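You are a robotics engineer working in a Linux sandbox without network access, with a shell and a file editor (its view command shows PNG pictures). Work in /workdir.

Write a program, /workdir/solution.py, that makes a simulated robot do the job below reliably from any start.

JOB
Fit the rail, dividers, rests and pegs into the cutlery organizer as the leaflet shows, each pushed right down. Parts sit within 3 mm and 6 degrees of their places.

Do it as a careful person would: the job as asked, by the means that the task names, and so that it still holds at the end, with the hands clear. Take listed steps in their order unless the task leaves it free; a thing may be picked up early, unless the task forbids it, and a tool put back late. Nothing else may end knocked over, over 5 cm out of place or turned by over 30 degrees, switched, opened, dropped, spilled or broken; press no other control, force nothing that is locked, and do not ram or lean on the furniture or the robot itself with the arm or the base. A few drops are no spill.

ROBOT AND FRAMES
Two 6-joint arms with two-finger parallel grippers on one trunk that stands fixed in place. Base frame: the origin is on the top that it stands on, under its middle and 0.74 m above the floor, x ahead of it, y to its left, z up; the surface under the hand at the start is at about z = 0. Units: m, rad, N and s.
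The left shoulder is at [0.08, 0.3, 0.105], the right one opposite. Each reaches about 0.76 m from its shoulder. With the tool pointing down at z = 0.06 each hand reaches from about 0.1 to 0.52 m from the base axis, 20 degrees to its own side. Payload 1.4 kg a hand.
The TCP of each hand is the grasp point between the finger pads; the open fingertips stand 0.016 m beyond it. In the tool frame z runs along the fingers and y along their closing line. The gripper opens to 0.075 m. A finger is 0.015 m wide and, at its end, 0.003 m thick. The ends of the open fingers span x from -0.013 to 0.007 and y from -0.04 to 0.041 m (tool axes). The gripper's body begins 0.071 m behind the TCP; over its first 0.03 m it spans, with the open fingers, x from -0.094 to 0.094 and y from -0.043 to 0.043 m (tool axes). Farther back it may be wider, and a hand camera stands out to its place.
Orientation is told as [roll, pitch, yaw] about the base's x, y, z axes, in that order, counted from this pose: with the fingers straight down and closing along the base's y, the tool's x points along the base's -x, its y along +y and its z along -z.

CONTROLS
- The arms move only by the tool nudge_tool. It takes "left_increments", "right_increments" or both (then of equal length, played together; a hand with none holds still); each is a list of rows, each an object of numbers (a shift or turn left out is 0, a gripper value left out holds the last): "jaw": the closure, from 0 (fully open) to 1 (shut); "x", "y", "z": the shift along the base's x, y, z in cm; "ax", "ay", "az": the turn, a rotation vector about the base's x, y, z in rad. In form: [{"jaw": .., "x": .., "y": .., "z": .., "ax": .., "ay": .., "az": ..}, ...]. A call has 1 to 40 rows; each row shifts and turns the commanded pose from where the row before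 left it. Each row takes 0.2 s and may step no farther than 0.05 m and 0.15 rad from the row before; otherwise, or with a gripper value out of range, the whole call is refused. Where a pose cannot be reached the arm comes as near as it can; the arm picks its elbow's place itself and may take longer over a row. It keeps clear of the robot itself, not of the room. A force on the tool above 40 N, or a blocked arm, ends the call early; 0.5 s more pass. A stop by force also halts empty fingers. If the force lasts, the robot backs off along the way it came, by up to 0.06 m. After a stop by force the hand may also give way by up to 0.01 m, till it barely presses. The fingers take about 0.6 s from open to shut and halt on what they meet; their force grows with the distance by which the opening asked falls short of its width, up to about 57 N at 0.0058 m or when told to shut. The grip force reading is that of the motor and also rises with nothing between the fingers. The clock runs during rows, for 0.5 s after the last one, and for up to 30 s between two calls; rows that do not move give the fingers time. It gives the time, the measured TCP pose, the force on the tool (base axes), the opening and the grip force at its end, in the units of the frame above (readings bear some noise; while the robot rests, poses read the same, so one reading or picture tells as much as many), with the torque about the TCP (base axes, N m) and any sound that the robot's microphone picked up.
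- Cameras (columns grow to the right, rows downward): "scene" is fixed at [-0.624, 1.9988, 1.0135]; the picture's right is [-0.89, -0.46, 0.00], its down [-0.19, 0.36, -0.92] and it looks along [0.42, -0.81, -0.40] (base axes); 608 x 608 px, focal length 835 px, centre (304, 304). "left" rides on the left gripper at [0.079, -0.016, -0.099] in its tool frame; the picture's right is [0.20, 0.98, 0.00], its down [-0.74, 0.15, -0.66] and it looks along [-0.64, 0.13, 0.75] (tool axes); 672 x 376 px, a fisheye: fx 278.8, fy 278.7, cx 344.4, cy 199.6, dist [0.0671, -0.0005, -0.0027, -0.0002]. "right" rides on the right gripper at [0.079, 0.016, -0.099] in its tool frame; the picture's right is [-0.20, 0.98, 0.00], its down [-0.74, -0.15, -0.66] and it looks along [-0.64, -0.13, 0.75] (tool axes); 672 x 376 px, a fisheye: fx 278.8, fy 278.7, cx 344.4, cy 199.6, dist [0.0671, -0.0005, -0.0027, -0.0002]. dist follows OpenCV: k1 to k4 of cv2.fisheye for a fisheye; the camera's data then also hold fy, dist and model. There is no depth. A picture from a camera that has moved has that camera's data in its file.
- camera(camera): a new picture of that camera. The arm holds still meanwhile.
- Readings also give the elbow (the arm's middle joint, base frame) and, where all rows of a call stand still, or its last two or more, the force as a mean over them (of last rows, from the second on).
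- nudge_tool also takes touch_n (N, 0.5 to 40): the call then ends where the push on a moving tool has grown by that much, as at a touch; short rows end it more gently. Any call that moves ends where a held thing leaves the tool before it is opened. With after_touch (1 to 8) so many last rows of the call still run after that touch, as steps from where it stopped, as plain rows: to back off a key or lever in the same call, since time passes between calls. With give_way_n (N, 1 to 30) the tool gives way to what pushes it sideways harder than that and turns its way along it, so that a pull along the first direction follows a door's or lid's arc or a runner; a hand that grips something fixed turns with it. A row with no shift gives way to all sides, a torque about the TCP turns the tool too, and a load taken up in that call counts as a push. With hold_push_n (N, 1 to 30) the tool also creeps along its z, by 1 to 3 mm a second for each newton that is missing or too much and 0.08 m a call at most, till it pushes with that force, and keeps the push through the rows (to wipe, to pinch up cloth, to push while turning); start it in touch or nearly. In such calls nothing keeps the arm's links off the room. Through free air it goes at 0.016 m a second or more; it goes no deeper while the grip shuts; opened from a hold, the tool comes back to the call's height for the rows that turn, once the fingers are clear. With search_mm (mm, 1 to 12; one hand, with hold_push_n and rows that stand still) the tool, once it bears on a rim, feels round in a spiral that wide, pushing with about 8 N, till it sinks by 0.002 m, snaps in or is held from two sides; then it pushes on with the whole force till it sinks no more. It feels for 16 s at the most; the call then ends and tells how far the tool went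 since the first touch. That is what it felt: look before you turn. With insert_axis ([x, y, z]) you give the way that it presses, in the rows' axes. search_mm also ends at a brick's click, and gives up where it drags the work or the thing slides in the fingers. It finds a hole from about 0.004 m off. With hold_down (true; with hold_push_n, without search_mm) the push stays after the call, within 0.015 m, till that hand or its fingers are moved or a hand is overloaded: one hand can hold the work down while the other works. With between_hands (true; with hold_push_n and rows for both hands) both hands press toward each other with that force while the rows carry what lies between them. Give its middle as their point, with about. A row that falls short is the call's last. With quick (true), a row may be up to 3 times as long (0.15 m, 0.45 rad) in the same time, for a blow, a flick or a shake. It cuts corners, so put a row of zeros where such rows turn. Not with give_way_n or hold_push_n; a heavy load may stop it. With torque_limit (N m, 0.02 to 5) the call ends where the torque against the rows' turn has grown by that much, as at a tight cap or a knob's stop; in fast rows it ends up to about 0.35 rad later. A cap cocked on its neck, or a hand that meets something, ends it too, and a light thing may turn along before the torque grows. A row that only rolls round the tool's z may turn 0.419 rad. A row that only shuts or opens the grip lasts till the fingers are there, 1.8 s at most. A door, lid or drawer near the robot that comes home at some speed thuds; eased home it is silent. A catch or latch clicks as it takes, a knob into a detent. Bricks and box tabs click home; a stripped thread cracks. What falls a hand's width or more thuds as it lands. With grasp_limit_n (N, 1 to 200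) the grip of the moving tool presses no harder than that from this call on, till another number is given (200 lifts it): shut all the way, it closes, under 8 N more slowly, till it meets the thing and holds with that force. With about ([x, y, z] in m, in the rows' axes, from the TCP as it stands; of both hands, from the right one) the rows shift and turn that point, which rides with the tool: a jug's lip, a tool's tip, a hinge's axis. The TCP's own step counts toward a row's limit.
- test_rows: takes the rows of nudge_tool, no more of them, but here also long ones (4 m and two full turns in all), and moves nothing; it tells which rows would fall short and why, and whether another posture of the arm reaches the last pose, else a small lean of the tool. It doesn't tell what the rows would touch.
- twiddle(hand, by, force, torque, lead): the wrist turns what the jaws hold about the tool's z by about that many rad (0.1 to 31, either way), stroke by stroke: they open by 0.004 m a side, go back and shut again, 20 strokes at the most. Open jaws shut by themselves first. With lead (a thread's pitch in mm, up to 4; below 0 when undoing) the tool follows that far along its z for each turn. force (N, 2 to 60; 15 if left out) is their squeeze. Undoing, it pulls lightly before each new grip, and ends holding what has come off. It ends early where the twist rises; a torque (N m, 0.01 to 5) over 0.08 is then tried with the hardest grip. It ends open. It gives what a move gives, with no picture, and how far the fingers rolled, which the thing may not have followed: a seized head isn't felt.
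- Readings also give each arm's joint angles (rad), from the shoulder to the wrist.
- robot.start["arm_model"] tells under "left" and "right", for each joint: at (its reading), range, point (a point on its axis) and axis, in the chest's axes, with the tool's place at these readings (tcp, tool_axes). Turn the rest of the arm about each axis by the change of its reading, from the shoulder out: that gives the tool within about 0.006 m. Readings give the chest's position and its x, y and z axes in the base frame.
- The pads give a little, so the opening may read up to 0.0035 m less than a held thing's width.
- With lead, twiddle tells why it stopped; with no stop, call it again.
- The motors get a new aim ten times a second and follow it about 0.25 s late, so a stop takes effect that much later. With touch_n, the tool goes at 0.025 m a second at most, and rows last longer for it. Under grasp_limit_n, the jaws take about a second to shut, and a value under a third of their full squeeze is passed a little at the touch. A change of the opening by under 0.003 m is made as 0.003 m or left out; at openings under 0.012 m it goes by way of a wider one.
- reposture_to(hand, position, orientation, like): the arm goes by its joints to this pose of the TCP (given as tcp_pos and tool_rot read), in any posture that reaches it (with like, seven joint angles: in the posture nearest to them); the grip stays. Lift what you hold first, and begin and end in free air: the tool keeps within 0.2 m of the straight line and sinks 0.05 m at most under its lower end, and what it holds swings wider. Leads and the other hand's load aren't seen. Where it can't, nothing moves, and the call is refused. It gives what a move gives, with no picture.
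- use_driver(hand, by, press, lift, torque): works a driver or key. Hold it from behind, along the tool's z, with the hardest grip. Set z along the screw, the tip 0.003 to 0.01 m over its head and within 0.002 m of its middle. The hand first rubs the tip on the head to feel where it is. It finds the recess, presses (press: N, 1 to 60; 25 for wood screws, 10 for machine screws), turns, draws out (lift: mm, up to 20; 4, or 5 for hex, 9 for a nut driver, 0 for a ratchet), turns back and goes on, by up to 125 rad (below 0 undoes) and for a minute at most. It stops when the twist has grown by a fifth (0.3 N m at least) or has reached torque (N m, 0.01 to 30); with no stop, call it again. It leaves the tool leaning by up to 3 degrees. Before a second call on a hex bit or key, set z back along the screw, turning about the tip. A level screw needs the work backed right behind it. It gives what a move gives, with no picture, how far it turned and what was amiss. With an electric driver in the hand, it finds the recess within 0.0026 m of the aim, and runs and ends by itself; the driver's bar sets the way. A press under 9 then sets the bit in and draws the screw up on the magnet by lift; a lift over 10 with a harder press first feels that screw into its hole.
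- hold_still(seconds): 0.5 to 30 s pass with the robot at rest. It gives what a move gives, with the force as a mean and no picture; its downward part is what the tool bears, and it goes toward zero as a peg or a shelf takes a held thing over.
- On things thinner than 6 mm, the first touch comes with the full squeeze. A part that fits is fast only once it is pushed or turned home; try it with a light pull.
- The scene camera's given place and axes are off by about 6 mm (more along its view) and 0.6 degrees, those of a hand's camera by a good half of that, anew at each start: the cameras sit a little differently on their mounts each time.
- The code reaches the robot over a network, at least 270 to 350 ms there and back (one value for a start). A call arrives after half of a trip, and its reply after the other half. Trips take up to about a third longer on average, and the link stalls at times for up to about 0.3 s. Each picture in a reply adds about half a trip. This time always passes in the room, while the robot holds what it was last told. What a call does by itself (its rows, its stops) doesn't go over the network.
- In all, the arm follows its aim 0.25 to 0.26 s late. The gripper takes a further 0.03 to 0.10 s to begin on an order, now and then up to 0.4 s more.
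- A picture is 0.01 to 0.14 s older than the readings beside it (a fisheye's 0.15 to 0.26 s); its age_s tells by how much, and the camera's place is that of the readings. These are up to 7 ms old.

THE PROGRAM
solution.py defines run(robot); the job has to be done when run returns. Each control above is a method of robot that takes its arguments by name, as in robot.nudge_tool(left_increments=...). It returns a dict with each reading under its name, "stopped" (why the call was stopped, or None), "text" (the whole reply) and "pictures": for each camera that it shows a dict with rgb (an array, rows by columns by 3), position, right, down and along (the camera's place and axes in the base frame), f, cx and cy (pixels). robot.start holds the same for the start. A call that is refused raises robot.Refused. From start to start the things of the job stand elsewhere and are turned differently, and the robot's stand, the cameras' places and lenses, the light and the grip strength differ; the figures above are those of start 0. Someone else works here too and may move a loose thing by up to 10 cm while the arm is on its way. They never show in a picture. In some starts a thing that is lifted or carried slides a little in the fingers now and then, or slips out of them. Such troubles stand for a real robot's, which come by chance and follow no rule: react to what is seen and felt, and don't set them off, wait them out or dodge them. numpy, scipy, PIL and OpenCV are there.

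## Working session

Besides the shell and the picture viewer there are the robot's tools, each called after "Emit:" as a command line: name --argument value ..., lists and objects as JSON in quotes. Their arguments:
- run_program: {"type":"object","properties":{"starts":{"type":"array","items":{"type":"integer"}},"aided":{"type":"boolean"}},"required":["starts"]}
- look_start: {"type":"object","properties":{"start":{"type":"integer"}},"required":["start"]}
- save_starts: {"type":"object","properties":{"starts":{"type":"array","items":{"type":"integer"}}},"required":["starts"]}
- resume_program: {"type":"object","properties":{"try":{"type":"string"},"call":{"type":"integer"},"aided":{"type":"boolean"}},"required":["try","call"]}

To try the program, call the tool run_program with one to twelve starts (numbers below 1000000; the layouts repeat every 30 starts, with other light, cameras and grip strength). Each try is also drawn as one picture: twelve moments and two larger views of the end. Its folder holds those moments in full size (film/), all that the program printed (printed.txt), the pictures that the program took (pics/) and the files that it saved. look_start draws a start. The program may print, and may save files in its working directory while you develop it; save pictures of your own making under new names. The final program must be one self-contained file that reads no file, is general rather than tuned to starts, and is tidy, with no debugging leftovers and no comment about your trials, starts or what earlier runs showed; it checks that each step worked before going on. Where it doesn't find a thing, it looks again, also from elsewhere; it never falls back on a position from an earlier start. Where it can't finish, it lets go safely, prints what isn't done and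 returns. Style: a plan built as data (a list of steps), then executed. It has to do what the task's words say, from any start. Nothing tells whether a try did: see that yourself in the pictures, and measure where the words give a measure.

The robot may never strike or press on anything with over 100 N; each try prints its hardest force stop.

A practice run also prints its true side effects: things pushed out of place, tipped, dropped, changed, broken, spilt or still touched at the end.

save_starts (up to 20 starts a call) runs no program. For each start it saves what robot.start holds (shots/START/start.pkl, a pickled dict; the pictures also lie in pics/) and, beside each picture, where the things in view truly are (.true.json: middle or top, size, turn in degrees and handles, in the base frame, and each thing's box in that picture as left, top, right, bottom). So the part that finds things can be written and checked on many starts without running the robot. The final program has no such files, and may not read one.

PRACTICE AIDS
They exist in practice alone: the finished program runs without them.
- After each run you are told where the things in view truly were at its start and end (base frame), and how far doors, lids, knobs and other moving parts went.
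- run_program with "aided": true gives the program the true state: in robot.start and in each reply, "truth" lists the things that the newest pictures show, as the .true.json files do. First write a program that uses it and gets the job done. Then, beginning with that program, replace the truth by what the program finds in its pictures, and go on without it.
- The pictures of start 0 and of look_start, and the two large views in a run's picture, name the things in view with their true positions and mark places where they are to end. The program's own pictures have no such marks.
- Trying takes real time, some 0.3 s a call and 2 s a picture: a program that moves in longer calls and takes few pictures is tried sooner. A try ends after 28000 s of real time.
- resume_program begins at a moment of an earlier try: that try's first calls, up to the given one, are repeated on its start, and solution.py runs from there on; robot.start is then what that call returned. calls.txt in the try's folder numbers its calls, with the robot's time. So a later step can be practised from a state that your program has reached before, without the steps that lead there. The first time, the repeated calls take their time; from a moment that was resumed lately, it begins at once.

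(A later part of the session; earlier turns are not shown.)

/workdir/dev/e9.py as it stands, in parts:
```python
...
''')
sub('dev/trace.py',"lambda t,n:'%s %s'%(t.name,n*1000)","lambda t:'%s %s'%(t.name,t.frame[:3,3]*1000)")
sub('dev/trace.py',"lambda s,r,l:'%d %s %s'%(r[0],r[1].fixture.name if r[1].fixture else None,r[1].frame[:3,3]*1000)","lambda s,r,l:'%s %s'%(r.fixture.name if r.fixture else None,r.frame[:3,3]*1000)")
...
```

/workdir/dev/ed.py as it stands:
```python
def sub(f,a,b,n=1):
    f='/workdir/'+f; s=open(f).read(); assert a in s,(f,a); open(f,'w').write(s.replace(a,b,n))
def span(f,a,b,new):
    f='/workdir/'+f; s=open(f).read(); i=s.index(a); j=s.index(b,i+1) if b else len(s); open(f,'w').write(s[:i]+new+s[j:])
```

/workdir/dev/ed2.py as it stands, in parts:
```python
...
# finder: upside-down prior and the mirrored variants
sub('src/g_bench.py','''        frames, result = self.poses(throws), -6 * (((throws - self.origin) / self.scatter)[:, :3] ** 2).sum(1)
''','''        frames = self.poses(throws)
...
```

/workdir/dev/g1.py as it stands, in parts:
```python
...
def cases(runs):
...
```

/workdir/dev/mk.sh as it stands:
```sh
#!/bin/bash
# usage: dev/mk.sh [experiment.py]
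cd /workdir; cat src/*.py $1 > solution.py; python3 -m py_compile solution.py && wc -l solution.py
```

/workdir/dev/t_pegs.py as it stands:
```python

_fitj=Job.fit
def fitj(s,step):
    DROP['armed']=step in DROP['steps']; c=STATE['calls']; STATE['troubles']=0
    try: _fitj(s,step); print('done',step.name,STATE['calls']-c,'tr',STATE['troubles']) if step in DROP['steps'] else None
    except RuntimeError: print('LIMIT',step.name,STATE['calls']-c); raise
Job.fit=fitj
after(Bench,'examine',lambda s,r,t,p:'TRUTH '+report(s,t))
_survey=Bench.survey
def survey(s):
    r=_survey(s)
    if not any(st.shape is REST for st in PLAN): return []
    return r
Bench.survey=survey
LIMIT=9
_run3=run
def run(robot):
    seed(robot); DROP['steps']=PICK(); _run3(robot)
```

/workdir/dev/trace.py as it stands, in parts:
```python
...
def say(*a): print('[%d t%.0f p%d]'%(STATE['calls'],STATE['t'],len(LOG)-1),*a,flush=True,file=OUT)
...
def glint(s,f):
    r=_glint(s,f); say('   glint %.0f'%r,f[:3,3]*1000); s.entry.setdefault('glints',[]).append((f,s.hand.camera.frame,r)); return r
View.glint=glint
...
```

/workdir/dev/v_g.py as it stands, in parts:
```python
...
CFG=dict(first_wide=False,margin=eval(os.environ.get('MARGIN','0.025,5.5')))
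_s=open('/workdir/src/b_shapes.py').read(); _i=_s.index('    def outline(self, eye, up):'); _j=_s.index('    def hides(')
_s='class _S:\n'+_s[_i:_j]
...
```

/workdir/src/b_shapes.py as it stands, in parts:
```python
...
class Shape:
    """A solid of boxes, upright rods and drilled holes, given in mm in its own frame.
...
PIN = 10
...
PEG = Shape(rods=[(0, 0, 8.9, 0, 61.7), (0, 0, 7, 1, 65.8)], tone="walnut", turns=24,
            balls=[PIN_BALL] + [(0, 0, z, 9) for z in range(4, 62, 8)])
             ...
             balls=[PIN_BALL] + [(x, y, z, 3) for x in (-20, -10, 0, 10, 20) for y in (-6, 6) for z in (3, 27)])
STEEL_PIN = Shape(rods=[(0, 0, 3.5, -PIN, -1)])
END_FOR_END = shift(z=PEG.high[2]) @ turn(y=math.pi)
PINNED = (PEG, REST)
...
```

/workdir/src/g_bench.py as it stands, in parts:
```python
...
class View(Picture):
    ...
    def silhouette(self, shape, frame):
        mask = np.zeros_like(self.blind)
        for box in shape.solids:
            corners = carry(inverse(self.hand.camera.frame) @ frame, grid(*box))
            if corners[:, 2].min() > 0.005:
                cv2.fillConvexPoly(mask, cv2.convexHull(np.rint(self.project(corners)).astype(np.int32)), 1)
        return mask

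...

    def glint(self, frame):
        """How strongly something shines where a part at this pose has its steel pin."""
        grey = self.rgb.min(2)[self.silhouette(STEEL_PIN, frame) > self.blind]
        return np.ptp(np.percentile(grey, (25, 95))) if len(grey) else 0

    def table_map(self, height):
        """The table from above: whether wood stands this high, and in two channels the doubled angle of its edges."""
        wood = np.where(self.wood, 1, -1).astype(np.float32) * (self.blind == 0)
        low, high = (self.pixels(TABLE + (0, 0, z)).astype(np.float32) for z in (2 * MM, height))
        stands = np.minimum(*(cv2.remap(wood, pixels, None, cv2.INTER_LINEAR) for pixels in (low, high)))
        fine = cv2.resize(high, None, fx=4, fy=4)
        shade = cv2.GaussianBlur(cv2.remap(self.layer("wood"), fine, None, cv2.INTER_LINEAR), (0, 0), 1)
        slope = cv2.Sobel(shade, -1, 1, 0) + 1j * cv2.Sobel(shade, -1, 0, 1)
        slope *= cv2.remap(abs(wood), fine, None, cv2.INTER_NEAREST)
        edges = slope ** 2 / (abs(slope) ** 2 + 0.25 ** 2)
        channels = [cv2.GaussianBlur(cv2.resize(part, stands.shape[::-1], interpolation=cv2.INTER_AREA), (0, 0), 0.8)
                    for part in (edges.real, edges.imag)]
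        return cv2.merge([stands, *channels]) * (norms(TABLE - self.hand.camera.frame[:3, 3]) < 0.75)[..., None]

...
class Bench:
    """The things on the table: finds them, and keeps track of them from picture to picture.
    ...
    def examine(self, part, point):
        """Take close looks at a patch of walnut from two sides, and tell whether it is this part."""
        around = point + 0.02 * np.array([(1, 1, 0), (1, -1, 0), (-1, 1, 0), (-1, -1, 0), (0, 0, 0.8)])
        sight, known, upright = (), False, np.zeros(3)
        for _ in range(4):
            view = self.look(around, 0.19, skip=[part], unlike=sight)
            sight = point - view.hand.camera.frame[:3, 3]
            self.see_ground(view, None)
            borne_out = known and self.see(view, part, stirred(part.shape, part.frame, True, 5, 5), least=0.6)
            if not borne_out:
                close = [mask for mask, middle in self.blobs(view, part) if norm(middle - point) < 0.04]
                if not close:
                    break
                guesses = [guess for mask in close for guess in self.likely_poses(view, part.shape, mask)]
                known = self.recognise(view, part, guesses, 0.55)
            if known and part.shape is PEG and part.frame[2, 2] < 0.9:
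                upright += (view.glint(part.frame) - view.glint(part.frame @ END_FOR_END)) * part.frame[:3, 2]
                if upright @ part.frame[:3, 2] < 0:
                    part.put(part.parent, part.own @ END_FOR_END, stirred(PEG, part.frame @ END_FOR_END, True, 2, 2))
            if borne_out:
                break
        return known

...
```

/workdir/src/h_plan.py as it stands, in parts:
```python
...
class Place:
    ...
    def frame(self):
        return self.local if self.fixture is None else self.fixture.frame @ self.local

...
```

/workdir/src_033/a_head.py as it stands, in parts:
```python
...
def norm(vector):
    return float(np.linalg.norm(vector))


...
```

```bash
cd /workdir/dev && cat > /tmp/e.py <<'EOF'
from ed import *
span('src/g_bench.py','    def glint(self, frame):','    def table_map','''    def glint(self, frame):
        """How much brighter and greyer than its surroundings the spot is where a peg at this pose has its pin."""
        pin = self.silhouette(STEEL_PIN, frame)
        inner = pin > self.blind
        outer = self.silhouette(ROUND_THE_PIN, frame) > (cv2.dilate(pin, np.ones((3, 3), np.uint8)) | self.blind)
        if min(inner.sum(), outer.sum()) < 10:
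            return 0
        levels = np.log(self.rgb + 10)
        cues = (levels.min(2), 95, 80), (-abs(levels[..., 2] - levels[..., 0]), 70, 70)
        return sum(max(0, np.percentile(cue[inner], a) - np.percentile(cue[outer], b)) for cue, a, b in cues)

''')
sub('src/b_shapes.py','''STEEL_PIN = Shape(rods=[(0, 0, 3.5, -PIN, -1)])
''','''STEEL_PIN, ROUND_THE_PIN = Shape(rods=[(0, 0, 3.5, -PIN, -1)]), Shape(rods=[(0, 0, 9, -PIN - 4, -2)])
''')
sub('src/g_bench.py','''            if known and part.shape is PEG and part.frame[2, 2] < 0.9:
                upright''','''            lying = known and part.shape is PEG and part.frame[2, 2] < 0.9
            if lying:
                upright''')
sub('src/g_bench.py','''            if borne_out:
                break
        return known''','''            if borne_out and (norm(upright) > 0.3 or not lying):
                break
        return known''')
sub('dev/trace.py',"say('   glint %.0f'%r","say('   glint %.2f'%r")
span('dev/t_pegs.py','_survey=Bench.survey','LIMIT=9','')
EOF
PYTHONPATH=. python3 /tmp/e.py && cat lib.py | head -20 && cat > g2.py <<'EOF'
from g1 import *
R=[]
for run,i,v,F,a in cases(sys.argv[1:]):
    R.append((v.glint(F),v.glint(F@END_FOR_END)))
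    if R[-1][0]-R[-1][1]<0.3: print(run,i,np.round(R[-1],2))
print(len(R),np.percentile(np.array(R),[0,5,25,50,75,95,100],axis=0).round(2).T)
EOF
cd /workdir && dev/mk.sh && cd dev && python3 g2.py 041_{31,33,37,42,48,52}
```

```text
import sys,glob,pickle,json,time,os
import numpy as np,cv2
np.set_printoptions(precision=3,suppress=True,linewidth=170)
for _f in sorted(glob.glob('/workdir/src/*.py')): exec(compile(open(_f).read(),_f,'exec'))
sys.path.insert(0,'/workdir/dev')
from mont import mont
def loadpic(f):
    j=json.load(open(f[:-4]+'.json')); j['rgb']=cv2.imread(f)[...,::-1]; return Picture(j)
def overlay(pic,items,k=1.5,gamma=0.75,crop=None,label=None):
    im=(255*(pic.rgb[...,::-1]/255.)**gamma).astype(np.uint8); im=np.ascontiguousarray(im)
    cs,_=cv2.findContours(pic.blind,cv2.RETR_LIST,cv2.CHAIN_APPROX_NONE); cv2.drawContours(im,cs,-1,(160,80,0),1)
    im=cv2.resize(im,None,fx=k,fy=k,interpolation=cv2.INTER_CUBIC)
    for it in items:
        shape,frame,col=it[:3]; up=it[3] if len(it)>3 else frame[:3,2]; scr=it[4] if len(it)>4 else ()
        c=Contour(pic,shape if isinstance(shape,list) else [(shape,np.eye(4))],frame,up,scr,700)
        for (u,v),sg in zip((pic.project(carry(frame,c.places))+0.5)*k-0.5,c.signed):
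            cv2.circle(im,(int(round(u)),int(round(v))),1 if k>=2 else 0,col,-1)
            if k<2: im[int(round(v)):int(round(v))+2,int(round(u))]=col
    if crop: x0,y0,x1,y1=[int(v*k) for v in crop]; im=im[y0:y1,x0:x1].copy()
    if label: cv2.putText(im,label,(5,15),0,0.5,(0,255,255),1)
2287 solution.py
041_31 16 [0.25 0.09]
041_31 85 [0.22 0.  ]
041_37 60 [0.06 0.  ]
041_42 79 [0.18 0.  ]
041_42 98 [0.29 0.  ]
041_48 38 [0.   0.01]
56 [[0.   0.21 0.76 1.09 1.25 1.45 1.55]
 [0.   0.   0.   0.01 0.03 0.13 0.4 ]]
```

```bash
cd /workdir/dev && (timeout 560 python3 p1.py $(seq 0 14) > /tmp/p1a.txt 2>&1 & timeout 560 python3 p1.py $(seq 15 29) > /tmp/p1b.txt 2>&1; wait); cat /tmp/p1a.txt /tmp/p1b.txt
```

```text
0 8l+27 9l+58 8l+58 8l+58 17rl 17rl 9l 16rl 22rl 7l 7l 7l 7r 7l 7r n3
1 8l+27 14l-44 14l-58 17l-73 17rl 17rl 8l 16l 18rl 6l 6l 6l 7l 7l 7l n3
2 8l+27 11r+58 21l+58l-15 22l+58l-29 9r 10r 8r 9r 37rrr 7r 7r 6r 7r 6r 7r n3
3 9l+81 8r+58 8r+58 9r+58 9r 9r 8r 9r 18r 7r 7r 7r 7r 7r 7r n3
4 18l+27r-27 12r-44 13r-44 13r-44 17rr 14r 8r 9r 18rr 6r 6r 6r 7r 6r 7r n3
5 10l+94 8r+58 8r+58 9r+58 9r 9r 8r 8r 33rrr 7r 7r 7r 6r 7r 7r n3
6 8l+27 8l+58 8l+58 8l+58 9l 17rl 17rl 18rl  7l 7l 6l 7l 7l 7r n2
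7 8l+27 8l+58 8l+58 8l+58 9l 10l 9l 9l 16rl 7l 7l 6l 7l 7l 7l n3
8 8l+27 8l+58 8l+58 8l+58 9r 9r 9l 11r  7r 7r 7r 6r 7r 6r n2
9 8l+27 8l+58 9l+58 10l+58 9l 10l 9l 9l 17rl 7l 7l 7l 7l 7l 7l n3
10 9l-81 21l+58l+0 21l+58l+0 21l+58l+0 17rl 17rl 8r 9r 14r 7l 8l 7r 8l 7r 10l n3
11 8l+27 9l+58 10l+58 9l+58 9l 21rl 14l 35rrl  7l 7l 6l 7r 7l 7r n2
12 8l+27 8l+58 8l+58 8l+58 17rl 17rl 10l 16rl 32rl 7l 7l 7l 7r 7l 7r n3
13 8l+27 9l+58 8l+58 8l+58 17rl 17rl 9l 12l 17rl 7l 7l 7l 6r 7l 6r n3
14 9l+27 8l+58 8r+58 8r+58 9r 9r 8r 8r 19rr 7r 7r 7r 7r 7r 7r n3
15 8l+27 13l-44 14l-58 16l-73 18rl 17ll 9l 11l 12l 6l 6l 6l 7l 7l 7l n3
16 8l+27 10l+58 9l+58 8l+58 17rl 16r 9l 9l 15l 7l 7l 7l 6r 7l 6r n3
17 8l+27 8l+58 8l+58 8l+58 17rl 17rl 9l 17rl 17rl 7l 7l 7l 6r 7l 6r n3
18 8l+27 8l+58 8l+58 8l+58 9r 9r 10r 14r  7r 7r 7r 6r 7r 6r n2
19 8l+27 9l+58 8l+58 8l+58 17rl 9r 9l 12l 11r 7l 7r 7l 6r 7r 6r n3
20 8l+27 8l+58 8l+58 8l+58 9l 10l 9l 9l 13l 7l 7l 6l 7l 7l 7l n3
21 8l+27 8l+58 8l+58 8l+58 10r 9r 9l 12r 18rl 7r 7r 7r 6r 7r 6r n3
22 8l+27 8l+58 8l+58 8l+58 10r 9r 17rl 20rl 34rrl 7r 7r 7r 6r 7r 6r n3
23 9r-40 8r+58 8r+58 8r+58 9r 9r 8r 9r 17rr 7r 7r 7r 7r 7r 7r n3
24 8l+27 8l+58 8l+58 8l+58 9l 10l 9l 16rl 18rl 7l 7l 6l 7l 7l 7l n3
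25 8l+27 8l+58 8l+58 8l+58 17rl 9r 9l 17rl 37lll 7r 7r 7r 6r 7r 6r n3
26 8l+27 8l+58 8l+58 8l+58 17rl 17rl 8l 9l 24rl 7l 7l 7l 6r 8r 6r n3
27 8l+27 8l+58 8l+58 8l+58 9l 17rl 8l 19rl 34rrl 7l 7l 7l 7l 7l 7r n3
28 8l+27 8l+58 8l+58 8l+58 17rl 17rl 11l 16rl 17rl 7l 7l 7l 6r 7l 6r n3
29 9l+81 8r+58 8r+58 9r+58 9r 9r 8r 9r 33rrr 7r 7r 7r 7r 7r 7r n3
```

```bash
cd /workdir && dev/mk.sh dev/trace.py && rm -rf src_042 && cp -r src src_042
```

```text
2399 solution.py
```

Emit:
run_program --starts '[106,112,113,114,115,116,117,118,119,120,121,122]' --aided true

```text
start 106: the program ran to its end; ended at 1581 s after 650 calls; force stops 0; side effects: none; picture: runs/042_start106/film.png
truly, at the start (base frame, m): cutlery organizer middle [0.267, 0.205, 0.03], turned -92.0 degrees; cross rail middle [0.36, 0.58, 0.028], turned 0.0 degrees; long divider middle [0.305, 0.54, 0.028], turned 0.0 degrees; long divider middle [0.305, 0.5, 0.028], turned 0.0 degrees; long divider middle [0.305, 0.46, 0.028], turned 0.0 degrees; short divider middle [0.393, -0.085, 0.028], turned 0.0 degrees; short divider middle [0.393, -0.155, 0.028], turned 0.0 degrees; dish peg middle [0.26, -0.065, 0.043], turned -90.0 degrees; dish peg middle [0.26, -0.12, 0.043], turned -90.0 degrees; dish peg middle [0.26, -0.175, 0.043], turned -90.0 degrees; dish peg middle [0.315, -0.065, 0.043], turned -90.0 degrees; dish peg middle [0.315, -0.12, 0.043], turned -90.0 degrees; dish peg middle [0.315, -0.175, 0.043], turned -90.0 degrees; cutlery rest middle [0.2, -0.06, 0.025], turned -90.0 degrees; cutlery rest middle [0.149, -0.136, 0.02], turned 162.0 degrees; cutlery rest middle [0.08, -0.146, 0.02], turned -22.0 degrees
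truly, at the end (base frame, m): cutlery organizer middle [0.267, 0.205, 0.03], turned -92.0 degrees; cross rail middle [0.329, 0.203, 0.037], turned -92.0 degrees; long divider middle [0.267, 0.211, 0.037], turned -2.0 degrees; long divider middle [0.268, 0.269, 0.037], turned -2.0 degrees; long divider middle [0.27, 0.327, 0.037], turned -2.0 degrees; short divider middle [0.352, 0.146, 0.037], turned -2.0 degrees; short divider middle [0.351, 0.084, 0.037], turned -1.0 degrees; dish peg middle [0.301, 0.138, 0.043], turned -1.0 degrees; dish peg middle [0.258, 0.183, 0.043], turned -105.0 degrees; dish peg middle [0.214, 0.184, 0.043], turned -91.0 degrees; dish peg middle [0.299, 0.093, 0.043], turned -32.0 degrees; dish peg middle [0.253, 0.051, 0.043], turned -62.0 degrees; dish peg middle [0.21, 0.053, 0.043], turned -32.0 degrees; cutlery rest middle [0.281, 0.357, 0.025], turned 88.0 degrees; cutlery rest middle [0.279, 0.298, 0.025], turned 88.0 degrees; cutlery rest middle [0.278, 0.24, 0.025], turned -91.0 degrees
All parts are fitted.
JUDGE OK [1.3 1. ]
cpu 78 pictures 138 troubles 0 vetoes 0 jams 1

start 112: the program ran to its end; ended at 1767 s after 723 calls; force stops 0; side effects: none; picture: runs/042_start112/film.png
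truly, at the start (base frame, m): cutlery organizer middle [0.313, 0.095, 0.03], turned -95.0 degrees; cross rail middle [0.36, 0.48, 0.028], turned 0.0 degrees; long divider middle [0.305, 0.44, 0.028], turned 0.0 degrees; long divider middle [0.305, 0.4, 0.028], turned 0.0 degrees; long divider middle [0.305, 0.36, 0.028], turned 0.0 degrees; short divider middle [0.393, -0.185, 0.028], turned 0.0 degrees; short divider middle [0.393, -0.255, 0.028], turned 0.0 degrees; dish peg middle [0.26, -0.165, 0.043], turned -90.0 degrees; dish peg middle [0.26, -0.22, 0.043], turned -90.0 degrees; dish peg middle [0.26, -0.275, 0.043], turned -90.0 degrees; dish peg middle [0.315, -0.165, 0.043], turned -90.0 degrees; dish peg middle [0.315, -0.22, 0.043], turned -90.0 degrees; dish peg middle [0.315, -0.275, 0.043], turned -90.0 degrees; cutlery rest middle [0.129, -0.169, 0.009], turned -57.0 degrees; cutlery rest middle [0.025, -0.093, 0.02], turned 26.0 degrees; cutlery rest middle [0.264, -0.388, 0.02], turned -155.0 degrees
truly, at the end (base frame, m): cutlery organizer middle [0.313, 0.095, 0.03], turned -95.0 degrees; cross rail middle [0.375, 0.089, 0.037], turned -95.0 degrees; long divider middle [0.32, 0.158, 0.037], turned -5.0 degrees; long divider middle [0.324, 0.216, 0.037], turned -5.0 degrees; long divider middle [0.314, 0.1, 0.037], turned -5.0 degrees; short divider middle [0.39, -0.03, 0.037], turned -5.0 degrees; short divider middle [0.395, 0.031, 0.037], turned -5.0 degrees; dish peg middle [0.291, -0.058, 0.043], turned -65.0 degrees; dish peg middle [0.259, 0.077, 0.043], turned -64.0 degrees; dish peg middle [0.247, -0.054, 0.043], turned 9.0 degrees; dish peg middle [0.303, 0.073, 0.043], turned -20.0 degrees; dish peg middle [0.338, -0.019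, 0.043], turned -108.0 degrees; dish peg middle [0.342, 0.026, 0.043], turned -95.0 degrees; cutlery rest middle [0.327, 0.129, 0.025], turned 85.0 degrees; cutlery rest middle [0.337, 0.245, 0.025], turned 86.0 degrees; cutlery rest middle [0.331, 0.186, 0.025], turned -96.0 degrees
All parts are fitted.
JUDGE OK [1.6 1. ]
cpu 89 pictures 148 troubles 0 vetoes 0 jams 0

start 113: the program ran to its end; ended at 2136 s after 870 calls; force stops 0; side effects: none; picture: runs/042_start113/film.png
truly, at the start (base frame, m): cutlery organizer middle [0.293, -0.241, 0.03], turned -91.0 degrees; cross rail middle [0.31, 0.13, 0.028], turned 0.0 degrees; long divider middle [0.255, 0.09, 0.028], turned 0.0 degrees; long divider middle [0.255, 0.05, 0.028], turned 0.0 degrees; long divider middle [0.255, 0.01, 0.028], turned 0.0 degrees; short divider middle [0.343, -0.535, 0.028], turned 0.0 degrees; short divider middle [0.343, -0.605, 0.028], turned 0.0 degrees; dish peg middle [0.21, -0.515, 0.043], turned -90.0 degrees; dish peg middle [0.21, -0.57, 0.043], turned -90.0 degrees; dish peg middle [0.21, -0.625, 0.043], turned -90.0 degrees; dish peg middle [0.265, -0.515, 0.043], turned -90.0 degrees; dish peg middle [0.265, -0.57, 0.043], turned -90.0 degrees; dish peg middle [0.265, -0.625, 0.043], turned -90.0 degrees; cutlery rest middle [0.017, -0.458, 0.02], turned -93.0 degrees; cutlery rest middle [0.15, -0.57, 0.025], turned -90.0 degrees; cutlery rest middle [-0.008, -0.629, 0.02], turned 163.0 degrees
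truly, at the end (base frame, m): cutlery organizer middle [0.293, -0.241, 0.03], turned -91.0 degrees; cross rail middle [0.355, -0.242, 0.037], turned -91.0 degrees; long divider middle [0.293, -0.234, 0.037], turned -1.0 degrees; long divider middle [0.294, -0.177, 0.037], turned 0.0 degrees; long divider middle [0.294, -0.118, 0.037], turned 0.0 degrees; short divider middle [0.38, -0.297, 0.037], turned 0.0 degrees; short divider middle [0.38, -0.36, 0.037], turned -1.0 degrees; dish peg middle [0.327, -0.351, 0.043], turned -14.0 degrees; dish peg middle [0.328, -0.308, 0.043], turned 1.0 degrees; dish peg middle [0.24, -0.263, 0.043], turned -75.0 degrees; dish peg middle [0.284, -0.263, 0.043], turned -60.0 degrees; dish peg middle [0.283, -0.395, 0.043], turned -90.0 degrees; dish peg middle [0.239, -0.395, 0.043], turned -122.0 degrees; cutlery rest middle [0.303, -0.206, 0.025], turned 90.0 degrees; cutlery rest middle [0.304, -0.089, 0.025], turned 90.0 degrees; cutlery rest middle [0.304, -0.148, 0.025], turned -93.0 degrees
All parts are fitted.
JUDGE OK [1.7 2. ]
cpu 101 pictures 200 troubles 4 vetoes 0 jams 0

start 114: the program ran to its end; ended at 1689 s after 692 calls; force stops 0; side effects: none; picture: runs/042_start114/film.png
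truly, at the start (base frame, m): cutlery organizer middle [0.334, 0.313, 0.03], turned -85.0 degrees; cross rail middle [0.36, 0.68, 0.028], turned 0.0 degrees; long divider middle [0.305, 0.64, 0.028], turned 0.0 degrees; long divider middle [0.305, 0.6, 0.028], turned 0.0 degrees; long divider middle [0.305, 0.56, 0.028], turned 0.0 degrees; short divider middle [0.393, 0.015, 0.028], turned 0.0 degrees; short divider middle [0.393, -0.055, 0.028], turned 0.0 degrees; dish peg middle [0.26, 0.035, 0.043], turned -90.0 degrees; dish peg middle [0.26, -0.02, 0.043], turned -90.0 degrees; dish peg middle [0.26, -0.075, 0.043], turned -90.0 degrees; dish peg middle [0.315, 0.035, 0.043], turned -90.0 degrees; dish peg middle [0.315, -0.02, 0.043], turned -90.0 degrees; dish peg middle [0.315, -0.075, 0.043], turned -90.0 degrees; cutlery rest middle [0.113, 0.174, 0.02], turned -163.0 degrees; cutlery rest middle [0.054, 0.115, 0.02], turned 39.0 degrees; cutlery rest middle [0.087, -0.116, 0.02], turned -64.0 degrees
truly, at the end (base frame, m): cutlery organizer middle [0.335, 0.313, 0.03], turned -85.0 degrees; cross rail middle [0.397, 0.319, 0.037], turned -85.0 degrees; long divider middle [0.334, 0.319, 0.037], turned 5.0 degrees; long divider middle [0.329, 0.377, 0.037], turned 5.0 degrees; long divider middle [0.323, 0.434, 0.037], turned 5.0 degrees; short divider middle [0.427, 0.265, 0.037], turned 5.0 degrees; short divider middle [0.433, 0.203, 0.037], turned 5.0 degrees; dish peg middle [0.376, 0.25, 0.043], turned 6.0 degrees; dish peg middle [0.328, 0.289, 0.043], turned -84.0 degrees; dish peg middle [0.284, 0.285, 0.043], turned -84.0 degrees; dish peg middle [0.38, 0.206, 0.043], turned 6.0 degrees; dish peg middle [0.34, 0.158, 0.043], turned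 -85.0 degrees; dish peg middle [0.297, 0.154, 0.043], turned -115.0 degrees; cutlery rest middle [0.342, 0.349, 0.025], turned -85.0 degrees; cutlery rest middle [0.331, 0.465, 0.025], turned -85.0 degrees; cutlery rest middle [0.336, 0.406, 0.025], turned 95.0 degrees
All parts are fitted.
JUDGE OK [1.5 0. ]
cpu 81 pictures 146 troubles 0 vetoes 0 jams 0

start 115: the program ran to its end; ended at 1864 s after 747 calls; force stops 0; side effects: none; picture: runs/042_start115/film.png
truly, at the start (base frame, m): cutlery organizer middle [0.325, 0.111, 0.03], turned -89.0 degrees; cross rail middle [0.36, 0.48, 0.028], turned 0.0 degrees; long divider middle [0.305, 0.44, 0.028], turned 0.0 degrees; long divider middle [0.305, 0.4, 0.028], turned 0.0 degrees; long divider middle [0.305, 0.36, 0.028], turned 0.0 degrees; short divider middle [0.393, -0.185, 0.028], turned 0.0 degrees; short divider middle [0.393, -0.255, 0.028], turned 0.0 degrees; dish peg middle [0.26, -0.165, 0.043], turned -90.0 degrees; dish peg middle [0.26, -0.22, 0.043], turned -90.0 degrees; dish peg middle [0.26, -0.275, 0.043], turned -90.0 degrees; dish peg middle [0.315, -0.165, 0.043], turned -90.0 degrees; dish peg middle [0.315, -0.22, 0.043], turned -90.0 degrees; dish peg middle [0.315, -0.275, 0.043], turned -90.0 degrees; cutlery rest middle [0.243, -0.106, 0.009], turned 175.0 degrees; cutlery rest middle [0.114, -0.149, 0.02], turned 80.0 degrees; cutlery rest middle [0.326, -0.39, 0.02], turned -129.0 degrees
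truly, at the end (base frame, m): cutlery organizer middle [0.325, 0.111, 0.03], turned -89.0 degrees; cross rail middle [0.387, 0.112, 0.037], turned -89.0 degrees; long divider middle [0.325, 0.117, 0.037], turned 1.0 degrees; long divider middle [0.323, 0.233, 0.037], turned 1.0 degrees; long divider middle [0.324, 0.176, 0.037], turned 1.0 degrees; short divider middle [0.415, -0.005, 0.037], turned 2.0 degrees; short divider middle [0.414, 0.057, 0.037], turned 1.0 degrees; dish peg middle [0.319, -0.043, 0.043], turned -58.0 degrees; dish peg middle [0.272, 0.088, 0.043], turned -58.0 degrees; dish peg middle [0.276, -0.044, 0.043], turned 1.0 degrees; dish peg middle [0.317, 0.089, 0.043], turned -13.0 degrees; dish peg middle [0.363, 0.002, 0.043], turned -103.0 degrees; dish peg middle [0.362, 0.046, 0.043], turned -88.0 degrees; cutlery rest middle [0.334, 0.146, 0.025], turned 92.0 degrees; cutlery rest middle [0.332, 0.264, 0.025], turned 92.0 degrees; cutlery rest middle [0.333, 0.205, 0.025], turned -89.0 degrees
All parts are fitted.
JUDGE OK [1. 1.]
cpu 93 pictures 150 troubles 0 vetoes 0 jams 0

start 116: the program ran to its end; ended at 2155 s after 881 calls; force stops 0; side effects: none; picture: runs/042_start116/film.png
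truly, at the start (base frame, m): cutlery organizer middle [0.331, 0.18, 0.03], turned -89.0 degrees; cross rail middle [0.36, 0.53, 0.028], turned 0.0 degrees; long divider middle [0.305, 0.49, 0.028], turned 0.0 degrees; long divider middle [0.305, 0.45, 0.028], turned 0.0 degrees; long divider middle [0.305, 0.41, 0.028], turned 0.0 degrees; short divider middle [0.393, -0.135, 0.028], turned 0.0 degrees; short divider middle [0.393, -0.205, 0.028], turned 0.0 degrees; dish peg middle [0.26, -0.115, 0.043], turned -90.0 degrees; dish peg middle [0.26, -0.17, 0.043], turned -90.0 degrees; dish peg middle [0.26, -0.225, 0.043], turned -90.0 degrees; dish peg middle [0.315, -0.115, 0.043], turned -90.0 degrees; dish peg middle [0.315, -0.17, 0.043], turned -90.0 degrees; dish peg middle [0.315, -0.225, 0.043], turned -90.0 degrees; cutlery rest middle [0.124, -0.032, 0.02], turned -59.0 degrees; cutlery rest middle [0.122, -0.138, 0.02], turned 151.0 degrees; cutlery rest middle [0.146, -0.252, 0.02], turned 64.0 degrees
truly, at the end (base frame, m): cutlery organizer middle [0.331, 0.18, 0.03], turned -89.0 degrees; cross rail middle [0.394, 0.181, 0.037], turned -89.0 degrees; long divider middle [0.332, 0.186, 0.037], turned 1.0 degrees; long divider middle [0.331, 0.243, 0.037], turned 1.0 degrees; long divider middle [0.33, 0.302, 0.037], turned 1.0 degrees; short divider middle [0.42, 0.125, 0.037], turned 1.0 degrees; short divider middle [0.422, 0.063, 0.037], turned 1.0 degrees; dish peg middle [0.367, 0.114, 0.043], turned 1.0 degrees; dish peg middle [0.323, 0.157, 0.043], turned -119.0 degrees; dish peg middle [0.282, 0.024, 0.043], turned -13.0 degrees; dish peg middle [0.369, 0.07, 0.043], turned -32.0 degrees; dish peg middle [0.325, 0.025, 0.043],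 turned -56.0 degrees; dish peg middle [0.28, 0.157, 0.043], turned 16.0 degrees; cutlery rest middle [0.339, 0.332, 0.025], turned 90.0 degrees; cutlery rest middle [0.34, 0.272, 0.025], turned 91.0 degrees; cutlery rest middle [0.341, 0.215, 0.025], turned -89.0 degrees
All parts are fitted.
JUDGE OK [1.6 1. ]
cpu 98 pictures 185 troubles 0 vetoes 0 jams 9

start 117: the program ran to its end; ended at 2100 s after 857 calls; force stops 0; side effects: none; picture: runs/042_start117/film.png
truly, at the start (base frame, m): cutlery organizer middle [0.33, 0.261, 0.03], turned -92.0 degrees; cross rail middle [0.36, 0.63, 0.028], turned 0.0 degrees; long divider middle [0.305, 0.59, 0.028], turned 0.0 degrees; long divider middle [0.305, 0.55, 0.028], turned 0.0 degrees; long divider middle [0.305, 0.51, 0.028], turned 0.0 degrees; short divider middle [0.393, -0.035, 0.028], turned 0.0 degrees; short divider middle [0.393, -0.105, 0.028], turned 0.0 degrees; dish peg middle [0.26, -0.015, 0.043], turned -90.0 degrees; dish peg middle [0.26, -0.07, 0.043], turned -90.0 degrees; dish peg middle [0.26, -0.125, 0.043], turned -90.0 degrees; dish peg middle [0.315, -0.015, 0.043], turned -90.0 degrees; dish peg middle [0.315, -0.07, 0.043], turned -90.0 degrees; dish peg middle [0.315, -0.125, 0.043], turned -90.0 degrees; cutlery rest middle [0.142, 0.051, 0.02], turned -125.0 degrees; cutlery rest middle [0.13, -0.09, 0.009], turned 110.0 degrees; cutlery rest middle [0.0, -0.103, 0.02], turned 136.0 degrees
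truly, at the end (base frame, m): cutlery organizer middle [0.33, 0.261, 0.03], turned -92.0 degrees; cross rail middle [0.392, 0.258, 0.037], turned -92.0 degrees; long divider middle [0.33, 0.267, 0.037], turned -2.0 degrees; long divider middle [0.333, 0.325, 0.037], turned -2.0 degrees; long divider middle [0.335, 0.383, 0.037], turned -2.0 degrees; short divider middle [0.416, 0.202, 0.037], turned -2.0 degrees; short divider middle [0.413, 0.14, 0.037], turned -1.0 degrees; dish peg middle [0.363, 0.193, 0.043], turned -2.0 degrees; dish peg middle [0.321, 0.239, 0.043], turned -91.0 degrees; dish peg middle [0.277, 0.24, 0.043], turned -92.0 degrees; dish peg middle [0.361, 0.149, 0.043], turned -2.0 degrees; dish peg middle [0.315, 0.107, 0.043], turned -107.0 degrees; dish peg middle [0.272, 0.109, 0.043], turned -48.0 degrees; cutlery rest middle [0.346, 0.413, 0.025], turned 87.0 degrees; cutlery rest middle [0.344, 0.353, 0.025], turned 87.0 degrees; cutlery rest middle [0.341, 0.296, 0.025], turned -92.0 degrees
All parts are fitted.
JUDGE OK [1.1 1. ]
cpu 107 pictures 183 troubles 2 vetoes 2 jams 3

start 118: the program ran to its end; ended at 1868 s after 776 calls; force stops 0; side effects: none; picture: runs/042_start118/film.png
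truly, at the start (base frame, m): cutlery organizer middle [0.335, 0.186, 0.03], turned -89.0 degrees; cross rail middle [0.36, 0.58, 0.028], turned 0.0 degrees; long divider middle [0.305, 0.54, 0.028], turned 0.0 degrees; long divider middle [0.305, 0.5, 0.028], turned 0.0 degrees; long divider middle [0.305, 0.46, 0.028], turned 0.0 degrees; short divider middle [0.393, -0.085, 0.028], turned 0.0 degrees; short divider middle [0.393, -0.155, 0.028], turned 0.0 degrees; dish peg middle [0.26, -0.065, 0.043], turned -90.0 degrees; dish peg middle [0.26, -0.12, 0.043], turned -90.0 degrees; dish peg middle [0.26, -0.175, 0.043], turned -90.0 degrees; dish peg middle [0.315, -0.065, 0.043], turned -90.0 degrees; dish peg middle [0.315, -0.12, 0.043], turned -90.0 degrees; dish peg middle [0.315, -0.175, 0.043], turned -90.0 degrees; cutlery rest middle [0.085, -0.056, 0.02], turned 149.0 degrees; cutlery rest middle [0.061, -0.138, 0.02], turned -16.0 degrees; cutlery rest middle [0.233, -0.272, 0.02], turned 59.0 degrees
truly, at the end (base frame, m): cutlery organizer middle [0.335, 0.186, 0.03], turned -89.0 degrees; cross rail middle [0.397, 0.187, 0.037], turned -89.0 degrees; long divider middle [0.336, 0.192, 0.037], turned 1.0 degrees; long divider middle [0.334, 0.25, 0.037], turned 1.0 degrees; long divider middle [0.333, 0.308, 0.037], turned 1.0 degrees; short divider middle [0.424, 0.132, 0.037], turned 1.0 degrees; short divider middle [0.426, 0.07, 0.037], turned 2.0 degrees; dish peg middle [0.372, 0.12, 0.043], turned 2.0 degrees; dish peg middle [0.327, 0.164, 0.043], turned -103.0 degrees; dish peg middle [0.283, 0.162, 0.043], turned -88.0 degrees; dish peg middle [0.373, 0.076, 0.043], turned -13.0 degrees; dish peg middle [0.33, 0.032, 0.043],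 turned -59.0 degrees; dish peg middle [0.286, 0.031, 0.043], turned -30.0 degrees; cutlery rest middle [0.345, 0.221, 0.025], turned 91.0 degrees; cutlery rest middle [0.342, 0.339, 0.025], turned -89.0 degrees; cutlery rest middle [0.344, 0.279, 0.025], turned 91.0 degrees
All parts are fitted.
JUDGE OK [1.5 1. ]
cpu 90 pictures 163 troubles 0 vetoes 0 jams 2

start 119: the program ran to its end; ended at 1738 s after 716 calls; force stops 0; side effects: none; picture: runs/042_start119/film.png
truly, at the start (base frame, m): cutlery organizer middle [0.271, -0.205, 0.03], turned -89.0 degrees; cross rail middle [0.36, 0.18, 0.028], turned 0.0 degrees; long divider middle [0.305, 0.14, 0.028], turned 0.0 degrees; long divider middle [0.305, 0.1, 0.028], turned 0.0 degrees; long divider middle [0.305, 0.06, 0.028], turned 0.0 degrees; short divider middle [0.393, -0.485, 0.028], turned 0.0 degrees; short divider middle [0.393, -0.555, 0.028], turned 0.0 degrees; dish peg middle [0.26, -0.465, 0.043], turned -90.0 degrees; dish peg middle [0.26, -0.52, 0.043], turned -90.0 degrees; dish peg middle [0.26, -0.575, 0.043], turned -90.0 degrees; dish peg middle [0.315, -0.465, 0.043], turned -90.0 degrees; dish peg middle [0.315, -0.52, 0.043], turned -90.0 degrees; dish peg middle [0.315, -0.575, 0.043], turned -90.0 degrees; cutlery rest middle [0.061, -0.47, 0.02], turned -20.0 degrees; cutlery rest middle [0.2, -0.52, 0.025], turned -90.0 degrees; cutlery rest middle [0.242, -0.647, 0.009], turned 0.0 degrees
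truly, at the end (base frame, m): cutlery organizer middle [0.271, -0.205, 0.03], turned -89.0 degrees; cross rail middle [0.334, -0.204, 0.037], turned -89.0 degrees; long divider middle [0.272, -0.199, 0.037], turned 2.0 degrees; long divider middle [0.269, -0.141, 0.037], turned 2.0 degrees; long divider middle [0.269, -0.083, 0.037], turned 2.0 degrees; short divider middle [0.361, -0.258, 0.037], turned 1.0 degrees; short divider middle [0.362, -0.321, 0.037], turned 2.0 degrees; dish peg middle [0.223, -0.36, 0.043], turned -133.0 degrees; dish peg middle [0.219, -0.229, 0.043], turned 61.0 degrees; dish peg middle [0.31, -0.314, 0.043], turned -28.0 degrees; dish peg middle [0.309, -0.271, 0.043], turned -59.0 degrees; dish peg middle [0.267, -0.36, 0.043], turned -146.0 degrees; dish peg middle [0.264, -0.228, 0.043], turned 59.0 degrees; cutlery rest middle [0.279, -0.111, 0.025], turned 91.0 degrees; cutlery rest middle [0.278, -0.053, 0.025], turned 91.0 degrees; worn cartridge middle [0.198, 0.84, 0.034], turned -90.0 degrees
All parts are fitted.
JUDGE OK [2.1 1. ]
cpu 92 pictures 155 troubles 0 vetoes 0 jams 1

start 120: the program ran to its end; ended at 2115 s after 868 calls; force stops 0; side effects: none; picture: runs/042_start120/film.png
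truly, at the start (base frame, m): cutlery organizer middle [0.303, 0.211, 0.03], turned -73.0 degrees; cross rail middle [0.36, 0.58, 0.028], turned 0.0 degrees; long divider middle [0.305, 0.54, 0.028], turned 0.0 degrees; long divider middle [0.305, 0.5, 0.028], turned 0.0 degrees; long divider middle [0.305, 0.46, 0.028], turned 0.0 degrees; short divider middle [0.393, -0.085, 0.028], turned 0.0 degrees; short divider middle [0.393, -0.155, 0.028], turned 0.0 degrees; dish peg middle [0.26, -0.065, 0.043], turned -90.0 degrees; dish peg middle [0.26, -0.12, 0.043], turned -90.0 degrees; dish peg middle [0.26, -0.175, 0.043], turned -90.0 degrees; dish peg middle [0.315, -0.065, 0.043], turned -90.0 degrees; dish peg middle [0.315, -0.12, 0.043], turned -90.0 degrees; dish peg middle [0.315, -0.175, 0.043], turned -90.0 degrees; cutlery rest middle [0.14, -0.092, 0.009], turned -75.0 degrees; cutlery rest middle [0.249, -0.264, 0.02], turned -14.0 degrees; leaflet middle [0.604, 0.2, 0.133], turned -90.0 degrees
truly, at the end (base frame, m): cutlery organizer middle [0.303, 0.211, 0.03], turned -73.0 degrees; cross rail middle [0.363, 0.229, 0.037], turned -73.0 degrees; long divider middle [0.301, 0.216, 0.037], turned 17.0 degrees; long divider middle [0.285, 0.272, 0.037], turned 17.0 degrees; long divider middle [0.267, 0.327, 0.037], turned 17.0 degrees; short divider middle [0.403, 0.183, 0.037], turned 18.0 degrees; short divider middle [0.423, 0.124, 0.037], turned 20.0 degrees; dish peg middle [0.357, 0.159, 0.043], turned 17.0 degrees; dish peg middle [0.302, 0.187, 0.043], turned -87.0 degrees; dish peg middle [0.26, 0.174, 0.043], turned -90.0 degrees; dish peg middle [0.37, 0.117, 0.043], turned 25.0 degrees; dish peg middle [0.34, 0.061, 0.043],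 turned -73.0 degrees; dish peg middle [0.299, 0.048, 0.043], turned -29.0 degrees; cutlery rest middle [0.302, 0.248, 0.025], turned 107.0 degrees; cutlery rest middle [0.267, 0.36, 0.025], turned 107.0 degrees; cutlery rest middle [0.285, 0.303, 0.025], turned 107.0 degrees
All parts are fitted.
JUDGE OK [1.8 3. ]
cpu 119 pictures 197 troubles 1 vetoes 0 jams 2

start 121: the program ran to its end; ended at 1848 s after 738 calls; force stops 0; side effects: none; picture: runs/042_start121/film.png
truly, at the start (base frame, m): cutlery organizer middle [0.33, 0.299, 0.03], turned 91.0 degrees; cross rail middle [0.36, 0.68, 0.028], turned 0.0 degrees; long divider middle [0.305, 0.64, 0.028], turned 0.0 degrees; long divider middle [0.305, 0.6, 0.028], turned 0.0 degrees; long divider middle [0.305, 0.56, 0.028], turned 0.0 degrees; short divider middle [0.393, 0.015, 0.028], turned 0.0 degrees; short divider middle [0.393, -0.055, 0.028], turned 0.0 degrees; dish peg middle [0.26, 0.035, 0.043], turned -90.0 degrees; dish peg middle [0.26, -0.02, 0.043], turned -90.0 degrees; dish peg middle [0.26, -0.075, 0.043], turned -90.0 degrees; dish peg middle [0.315, 0.035, 0.043], turned -90.0 degrees; dish peg middle [0.315, -0.02, 0.043], turned -90.0 degrees; dish peg middle [0.315, -0.075, 0.043], turned -90.0 degrees; cutlery rest middle [0.112, 0.054, 0.02], turned -101.0 degrees; cutlery rest middle [0.049, -0.12, 0.02], turned 75.0 degrees; leaflet middle [0.588, 0.336, 0.133], turned -91.0 degrees
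truly, at the end (base frame, m): cutlery organizer middle [0.33, 0.299, 0.03], turned 91.0 degrees; cross rail middle [0.268, 0.297, 0.037], turned 91.0 degrees; long divider middle [0.333, 0.177, 0.037], turned -178.0 degrees; long divider middle [0.332, 0.235, 0.037], turned -178.0 degrees; long divider middle [0.331, 0.293, 0.037], turned -178.0 degrees; short divider middle [0.24, 0.415, 0.037], turned -179.0 degrees; short divider middle [0.241, 0.353, 0.037], turned -178.0 degrees; dish peg middle [0.292, 0.409, 0.043], turned 2.0 degrees; dish peg middle [0.338, 0.321, 0.043], turned 76.0 degrees; dish peg middle [0.382, 0.323, 0.043], turned 77.0 degrees; dish peg middle [0.293, 0.364, 0.043], turned -59.0 degrees; dish peg middle [0.335, 0.454, 0.043], turned 92.0 degrees; dish peg middle [0.378, 0.454, 0.043], turned 60.0 degrees; cutlery rest middle [0.322, 0.206, 0.025], turned -88.0 degrees; cutlery rest middle [0.324, 0.146, 0.025], turned -89.0 degrees; cutlery rest middle [0.321, 0.264, 0.025], turned 92.0 degrees
All parts are fitted.
JUDGE OK [1.8 1. ]
cpu 92 pictures 162 troubles 0 vetoes 0 jams 3

start 122: the program ran to its end; ended at 1876 s after 768 calls; force stops 0; side effects: none; picture: runs/042_start122/film.png
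truly, at the start (base frame, m): cutlery organizer middle [0.28, -0.05, 0.03], turned -5.0 degrees; cross rail middle [0.36, 0.28, 0.028], turned 0.0 degrees; long divider middle [0.305, 0.24, 0.028], turned 0.0 degrees; long divider middle [0.305, 0.2, 0.028], turned 0.0 degrees; long divider middle [0.305, 0.16, 0.028], turned 0.0 degrees; short divider middle [0.393, -0.385, 0.028], turned 0.0 degrees; short divider middle [0.393, -0.455, 0.028], turned 0.0 degrees; dish peg middle [0.26, -0.365, 0.043], turned -90.0 degrees; dish peg middle [0.26, -0.42, 0.043], turned -90.0 degrees; dish peg middle [0.315, -0.365, 0.043], turned -90.0 degrees; dish peg middle [0.315, -0.42, 0.043], turned -90.0 degrees; dish peg middle [0.315, -0.475, 0.043], turned -90.0 degrees; cutlery rest middle [0.193, -0.295, 0.009], turned -169.0 degrees; cutlery rest middle [0.2, -0.42, 0.025], turned -90.0 degrees; cutlery rest middle [0.181, -0.589, 0.02], turned -93.0 degrees; leaflet middle [0.604, -0.1, 0.133], turned -90.0 degrees
truly, at the end (base frame, m): cutlery organizer middle [0.28, -0.05, 0.03], turned -5.0 degrees; cross rail middle [0.285, 0.011, 0.037], turned -5.0 degrees; long divider middle [0.275, -0.049, 0.037], turned 85.0 degrees; long divider middle [0.216, -0.045, 0.037], turned 86.0 degrees; long divider middle [0.158, -0.04, 0.037], turned 85.0 degrees; short divider middle [0.405, 0.027, 0.037], turned 85.0 degrees; dish peg middle [0.298, -0.104, 0.043], turned -35.0 degrees; dish peg middle [0.302, -0.061, 0.043], turned -64.0 degrees; cutlery rest middle [0.246, -0.037, 0.025], turned 176.0 degrees; cutlery rest middle [0.128, -0.028, 0.025], turned 176.0 degrees; cutlery rest middle [0.188, -0.033, 0.025], turned -3.0 degrees
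All parts are fitted.
JUDGE OK [1.9 2. ]
cpu 114 pictures 170 troubles 2 vetoes 0 jams 0
```

```bash
cd /workdir; for s in 113 117 120 122 116; do echo "--- $s"; grep -E "=====|TROUBLE raised|STOP|VETO|FEEL|examine ->|JAM" runs/042_start$s/trace.txt | cut -c1-170 | awk '/=====/{h=$0;next}{if(h){print h;h=""};print}' ; done
```

```text
--- 113
[25 t75 p8] fit =========== cross rail
[34 t93 p11] examine -> True board [ 154.4 -570.    15.7] tilt 0
[40 t104 p13] examine -> True None [   7.3 -634.9    7.3] tilt 1
[74 t176 p23] examine -> False None [  140.   -571.4 -1000. ] tilt 0
[98 t242 p28] TROUBLE raised a rest can't be found
[156 t391 p42] TROUBLE raised a rest can't be found
[206 t518 p56] TROUBLE raised a rest can't be found
[236 t597 p63] examine -> False None [  140.   -571.4 -1000. ] tilt 0
[267 t680 p71] TROUBLE raised a rest can't be found
[270 t685 p72] examine -> False None [  140.   -571.4 -1000. ] tilt 0
[292 t739 p78] examine -> True None [  31.  -460.4   10. ] tilt 0
--- 117
[27 t82 p8] fit =========== cross rail
[38 t108 p11] examine -> True None [158.  -83.4   8.9] tilt 90
[49 t135 p14] examine -> True None [  17.4 -101.1   10. ] tilt 0
[60 t156 p17] examine -> False None [  196.8   -67.9 -1000. ] tilt 0
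[80 t222 p22] examine -> False None [  196.8   -67.9 -1000. ] tilt 0
[100 t278 p26] examine -> False None [  196.8   -67.9 -1000. ] tilt 0
[121 t333 p31] TROUBLE raised a rest can't be found
[135 t359 p35] examine -> False None [  196.8   -67.9 -1000. ] tilt 0
[144 t374 p38] examine -> False None [  196.8   -67.9 -1000. ] tilt 0
[153 t399 p40] examine -> True None [158.2  54.1  10. ] tilt 0
[184 t479 p46] jammed JAM
[495 t1208 p104] fit =========== rest 2
[498 t1216 p104] VETO right [ 1.5 -0.6  1.1 -0.9  0.5  0.7] right hand would fall short: row 27 (row 27: the arm would meet the robot's body; short by 0.009 m and 0.0 rad
[499 t1216 p104] VETO right [ 1.5 -0.6  1.1 -0.9  0.5  0.7] right hand would fall short: row 33 (row 33: the arm would meet the robot's body; short by 0.01 m and 0.0 rad;
[499 t1216 p104] TROUBLE raised no free way for the right arm
[768 t1894 p163] fit =========== peg 5
[786 t1938 p169] jammed JAM
[795 t1957 p171] jammed JAM
--- 120
[29 t85 p8] fit =========== cross rail
[38 t106 p11] examine -> True None [149.6 -86.1   9. ] tilt 90
[44 t120 p13] examine -> True None [  86.  -148.5   10. ] tilt 0
[50 t134 p15] examine -> True None [ 246.2 -262.9    9.9] tilt 0
[354 t856 p75] fit =========== rest 1
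[390 t943 p82] FEEL -2.2
[397 t957 p84] jammed JAM
[404 t971 p86] jammed JAM
[418 t1000 p89] fit =========== rest 2
[481 t1162 p103] FEEL -1.8
[764 t1871 p169] fit =========== peg 2
[774 t1892 p171] TROUBLE raised the peg isn't where it was
[799 t1960 p178] examine -> False organizer [374.7 111.   27.4] tilt 106
[808 t1975 p181] examine -> False organizer [374.7 111.   27.4] tilt 106
[811 t1979 p182] examine -> False organizer [374.7 111.   27.4] tilt 106
[814 t1985 p183] examine -> False organizer [374.7 111.   27.4] tilt 106
[817 t1990 p184] examine -> False organizer [374.7 110.9  27.4] tilt 106
[837 t2036 p189] examine -> True organizer [369.9 117.1  22.8] tilt 24
--- 122
[29 t82 p8] fit =========== cross rail
[38 t97 p11] examine -> True board [ 201.4 -419.4   15.7] tilt 0
[44 t111 p13] examine -> True None [ 194.7 -305.2    9. ] tilt 90
[50 t126 p15] examine -> True None [ 178.7 -589.6   10. ] tilt 0
[678 t1655 p146] fit =========== peg 6
[681 t1660 p147] TROUBLE raised the peg isn't where it was
[693 t1681 p151] examine -> True None [ 266.1 -344.5   16.2] tilt 112
[700 t1709 p153] TROUBLE raised the fingers don't get round the peg
--- 116
[29 t88 p8] fit =========== cross rail
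[38 t106 p11] examine -> True None [ 131.7 -145.5    8.4] tilt 1
[45 t123 p13] examine -> True None [ 155.5 -259.9   10.1] tilt 0
[68 t177 p19] examine -> False None [  186.6  -169.1 -1000. ] tilt 0
[89 t239 p24] examine -> True None [132.2 -46.2  11.8] tilt 0
[411 t1006 p84] fit =========== rest 1
[446 t1092 p91] FEEL -1.8
[463 t1129 p94] fit =========== rest 2
[486 t1187 p100] FEEL -3.7
[509 t1241 p103] FEEL -3.0
[516 t1256 p105] jammed JAM
[525 t1275 p107] jammed JAM
[533 t1292 p109] jammed JAM
[553 t1342 p112] jammed JAM
[560 t1357 p114] jammed JAM
[567 t1371 p116] jammed JAM
[576 t1390 p118] jammed JAM
[816 t1997 p171] fit =========== peg 6
[841 t2060 p177] jammed JAM
[854 t2088 p180] jammed JAM
```

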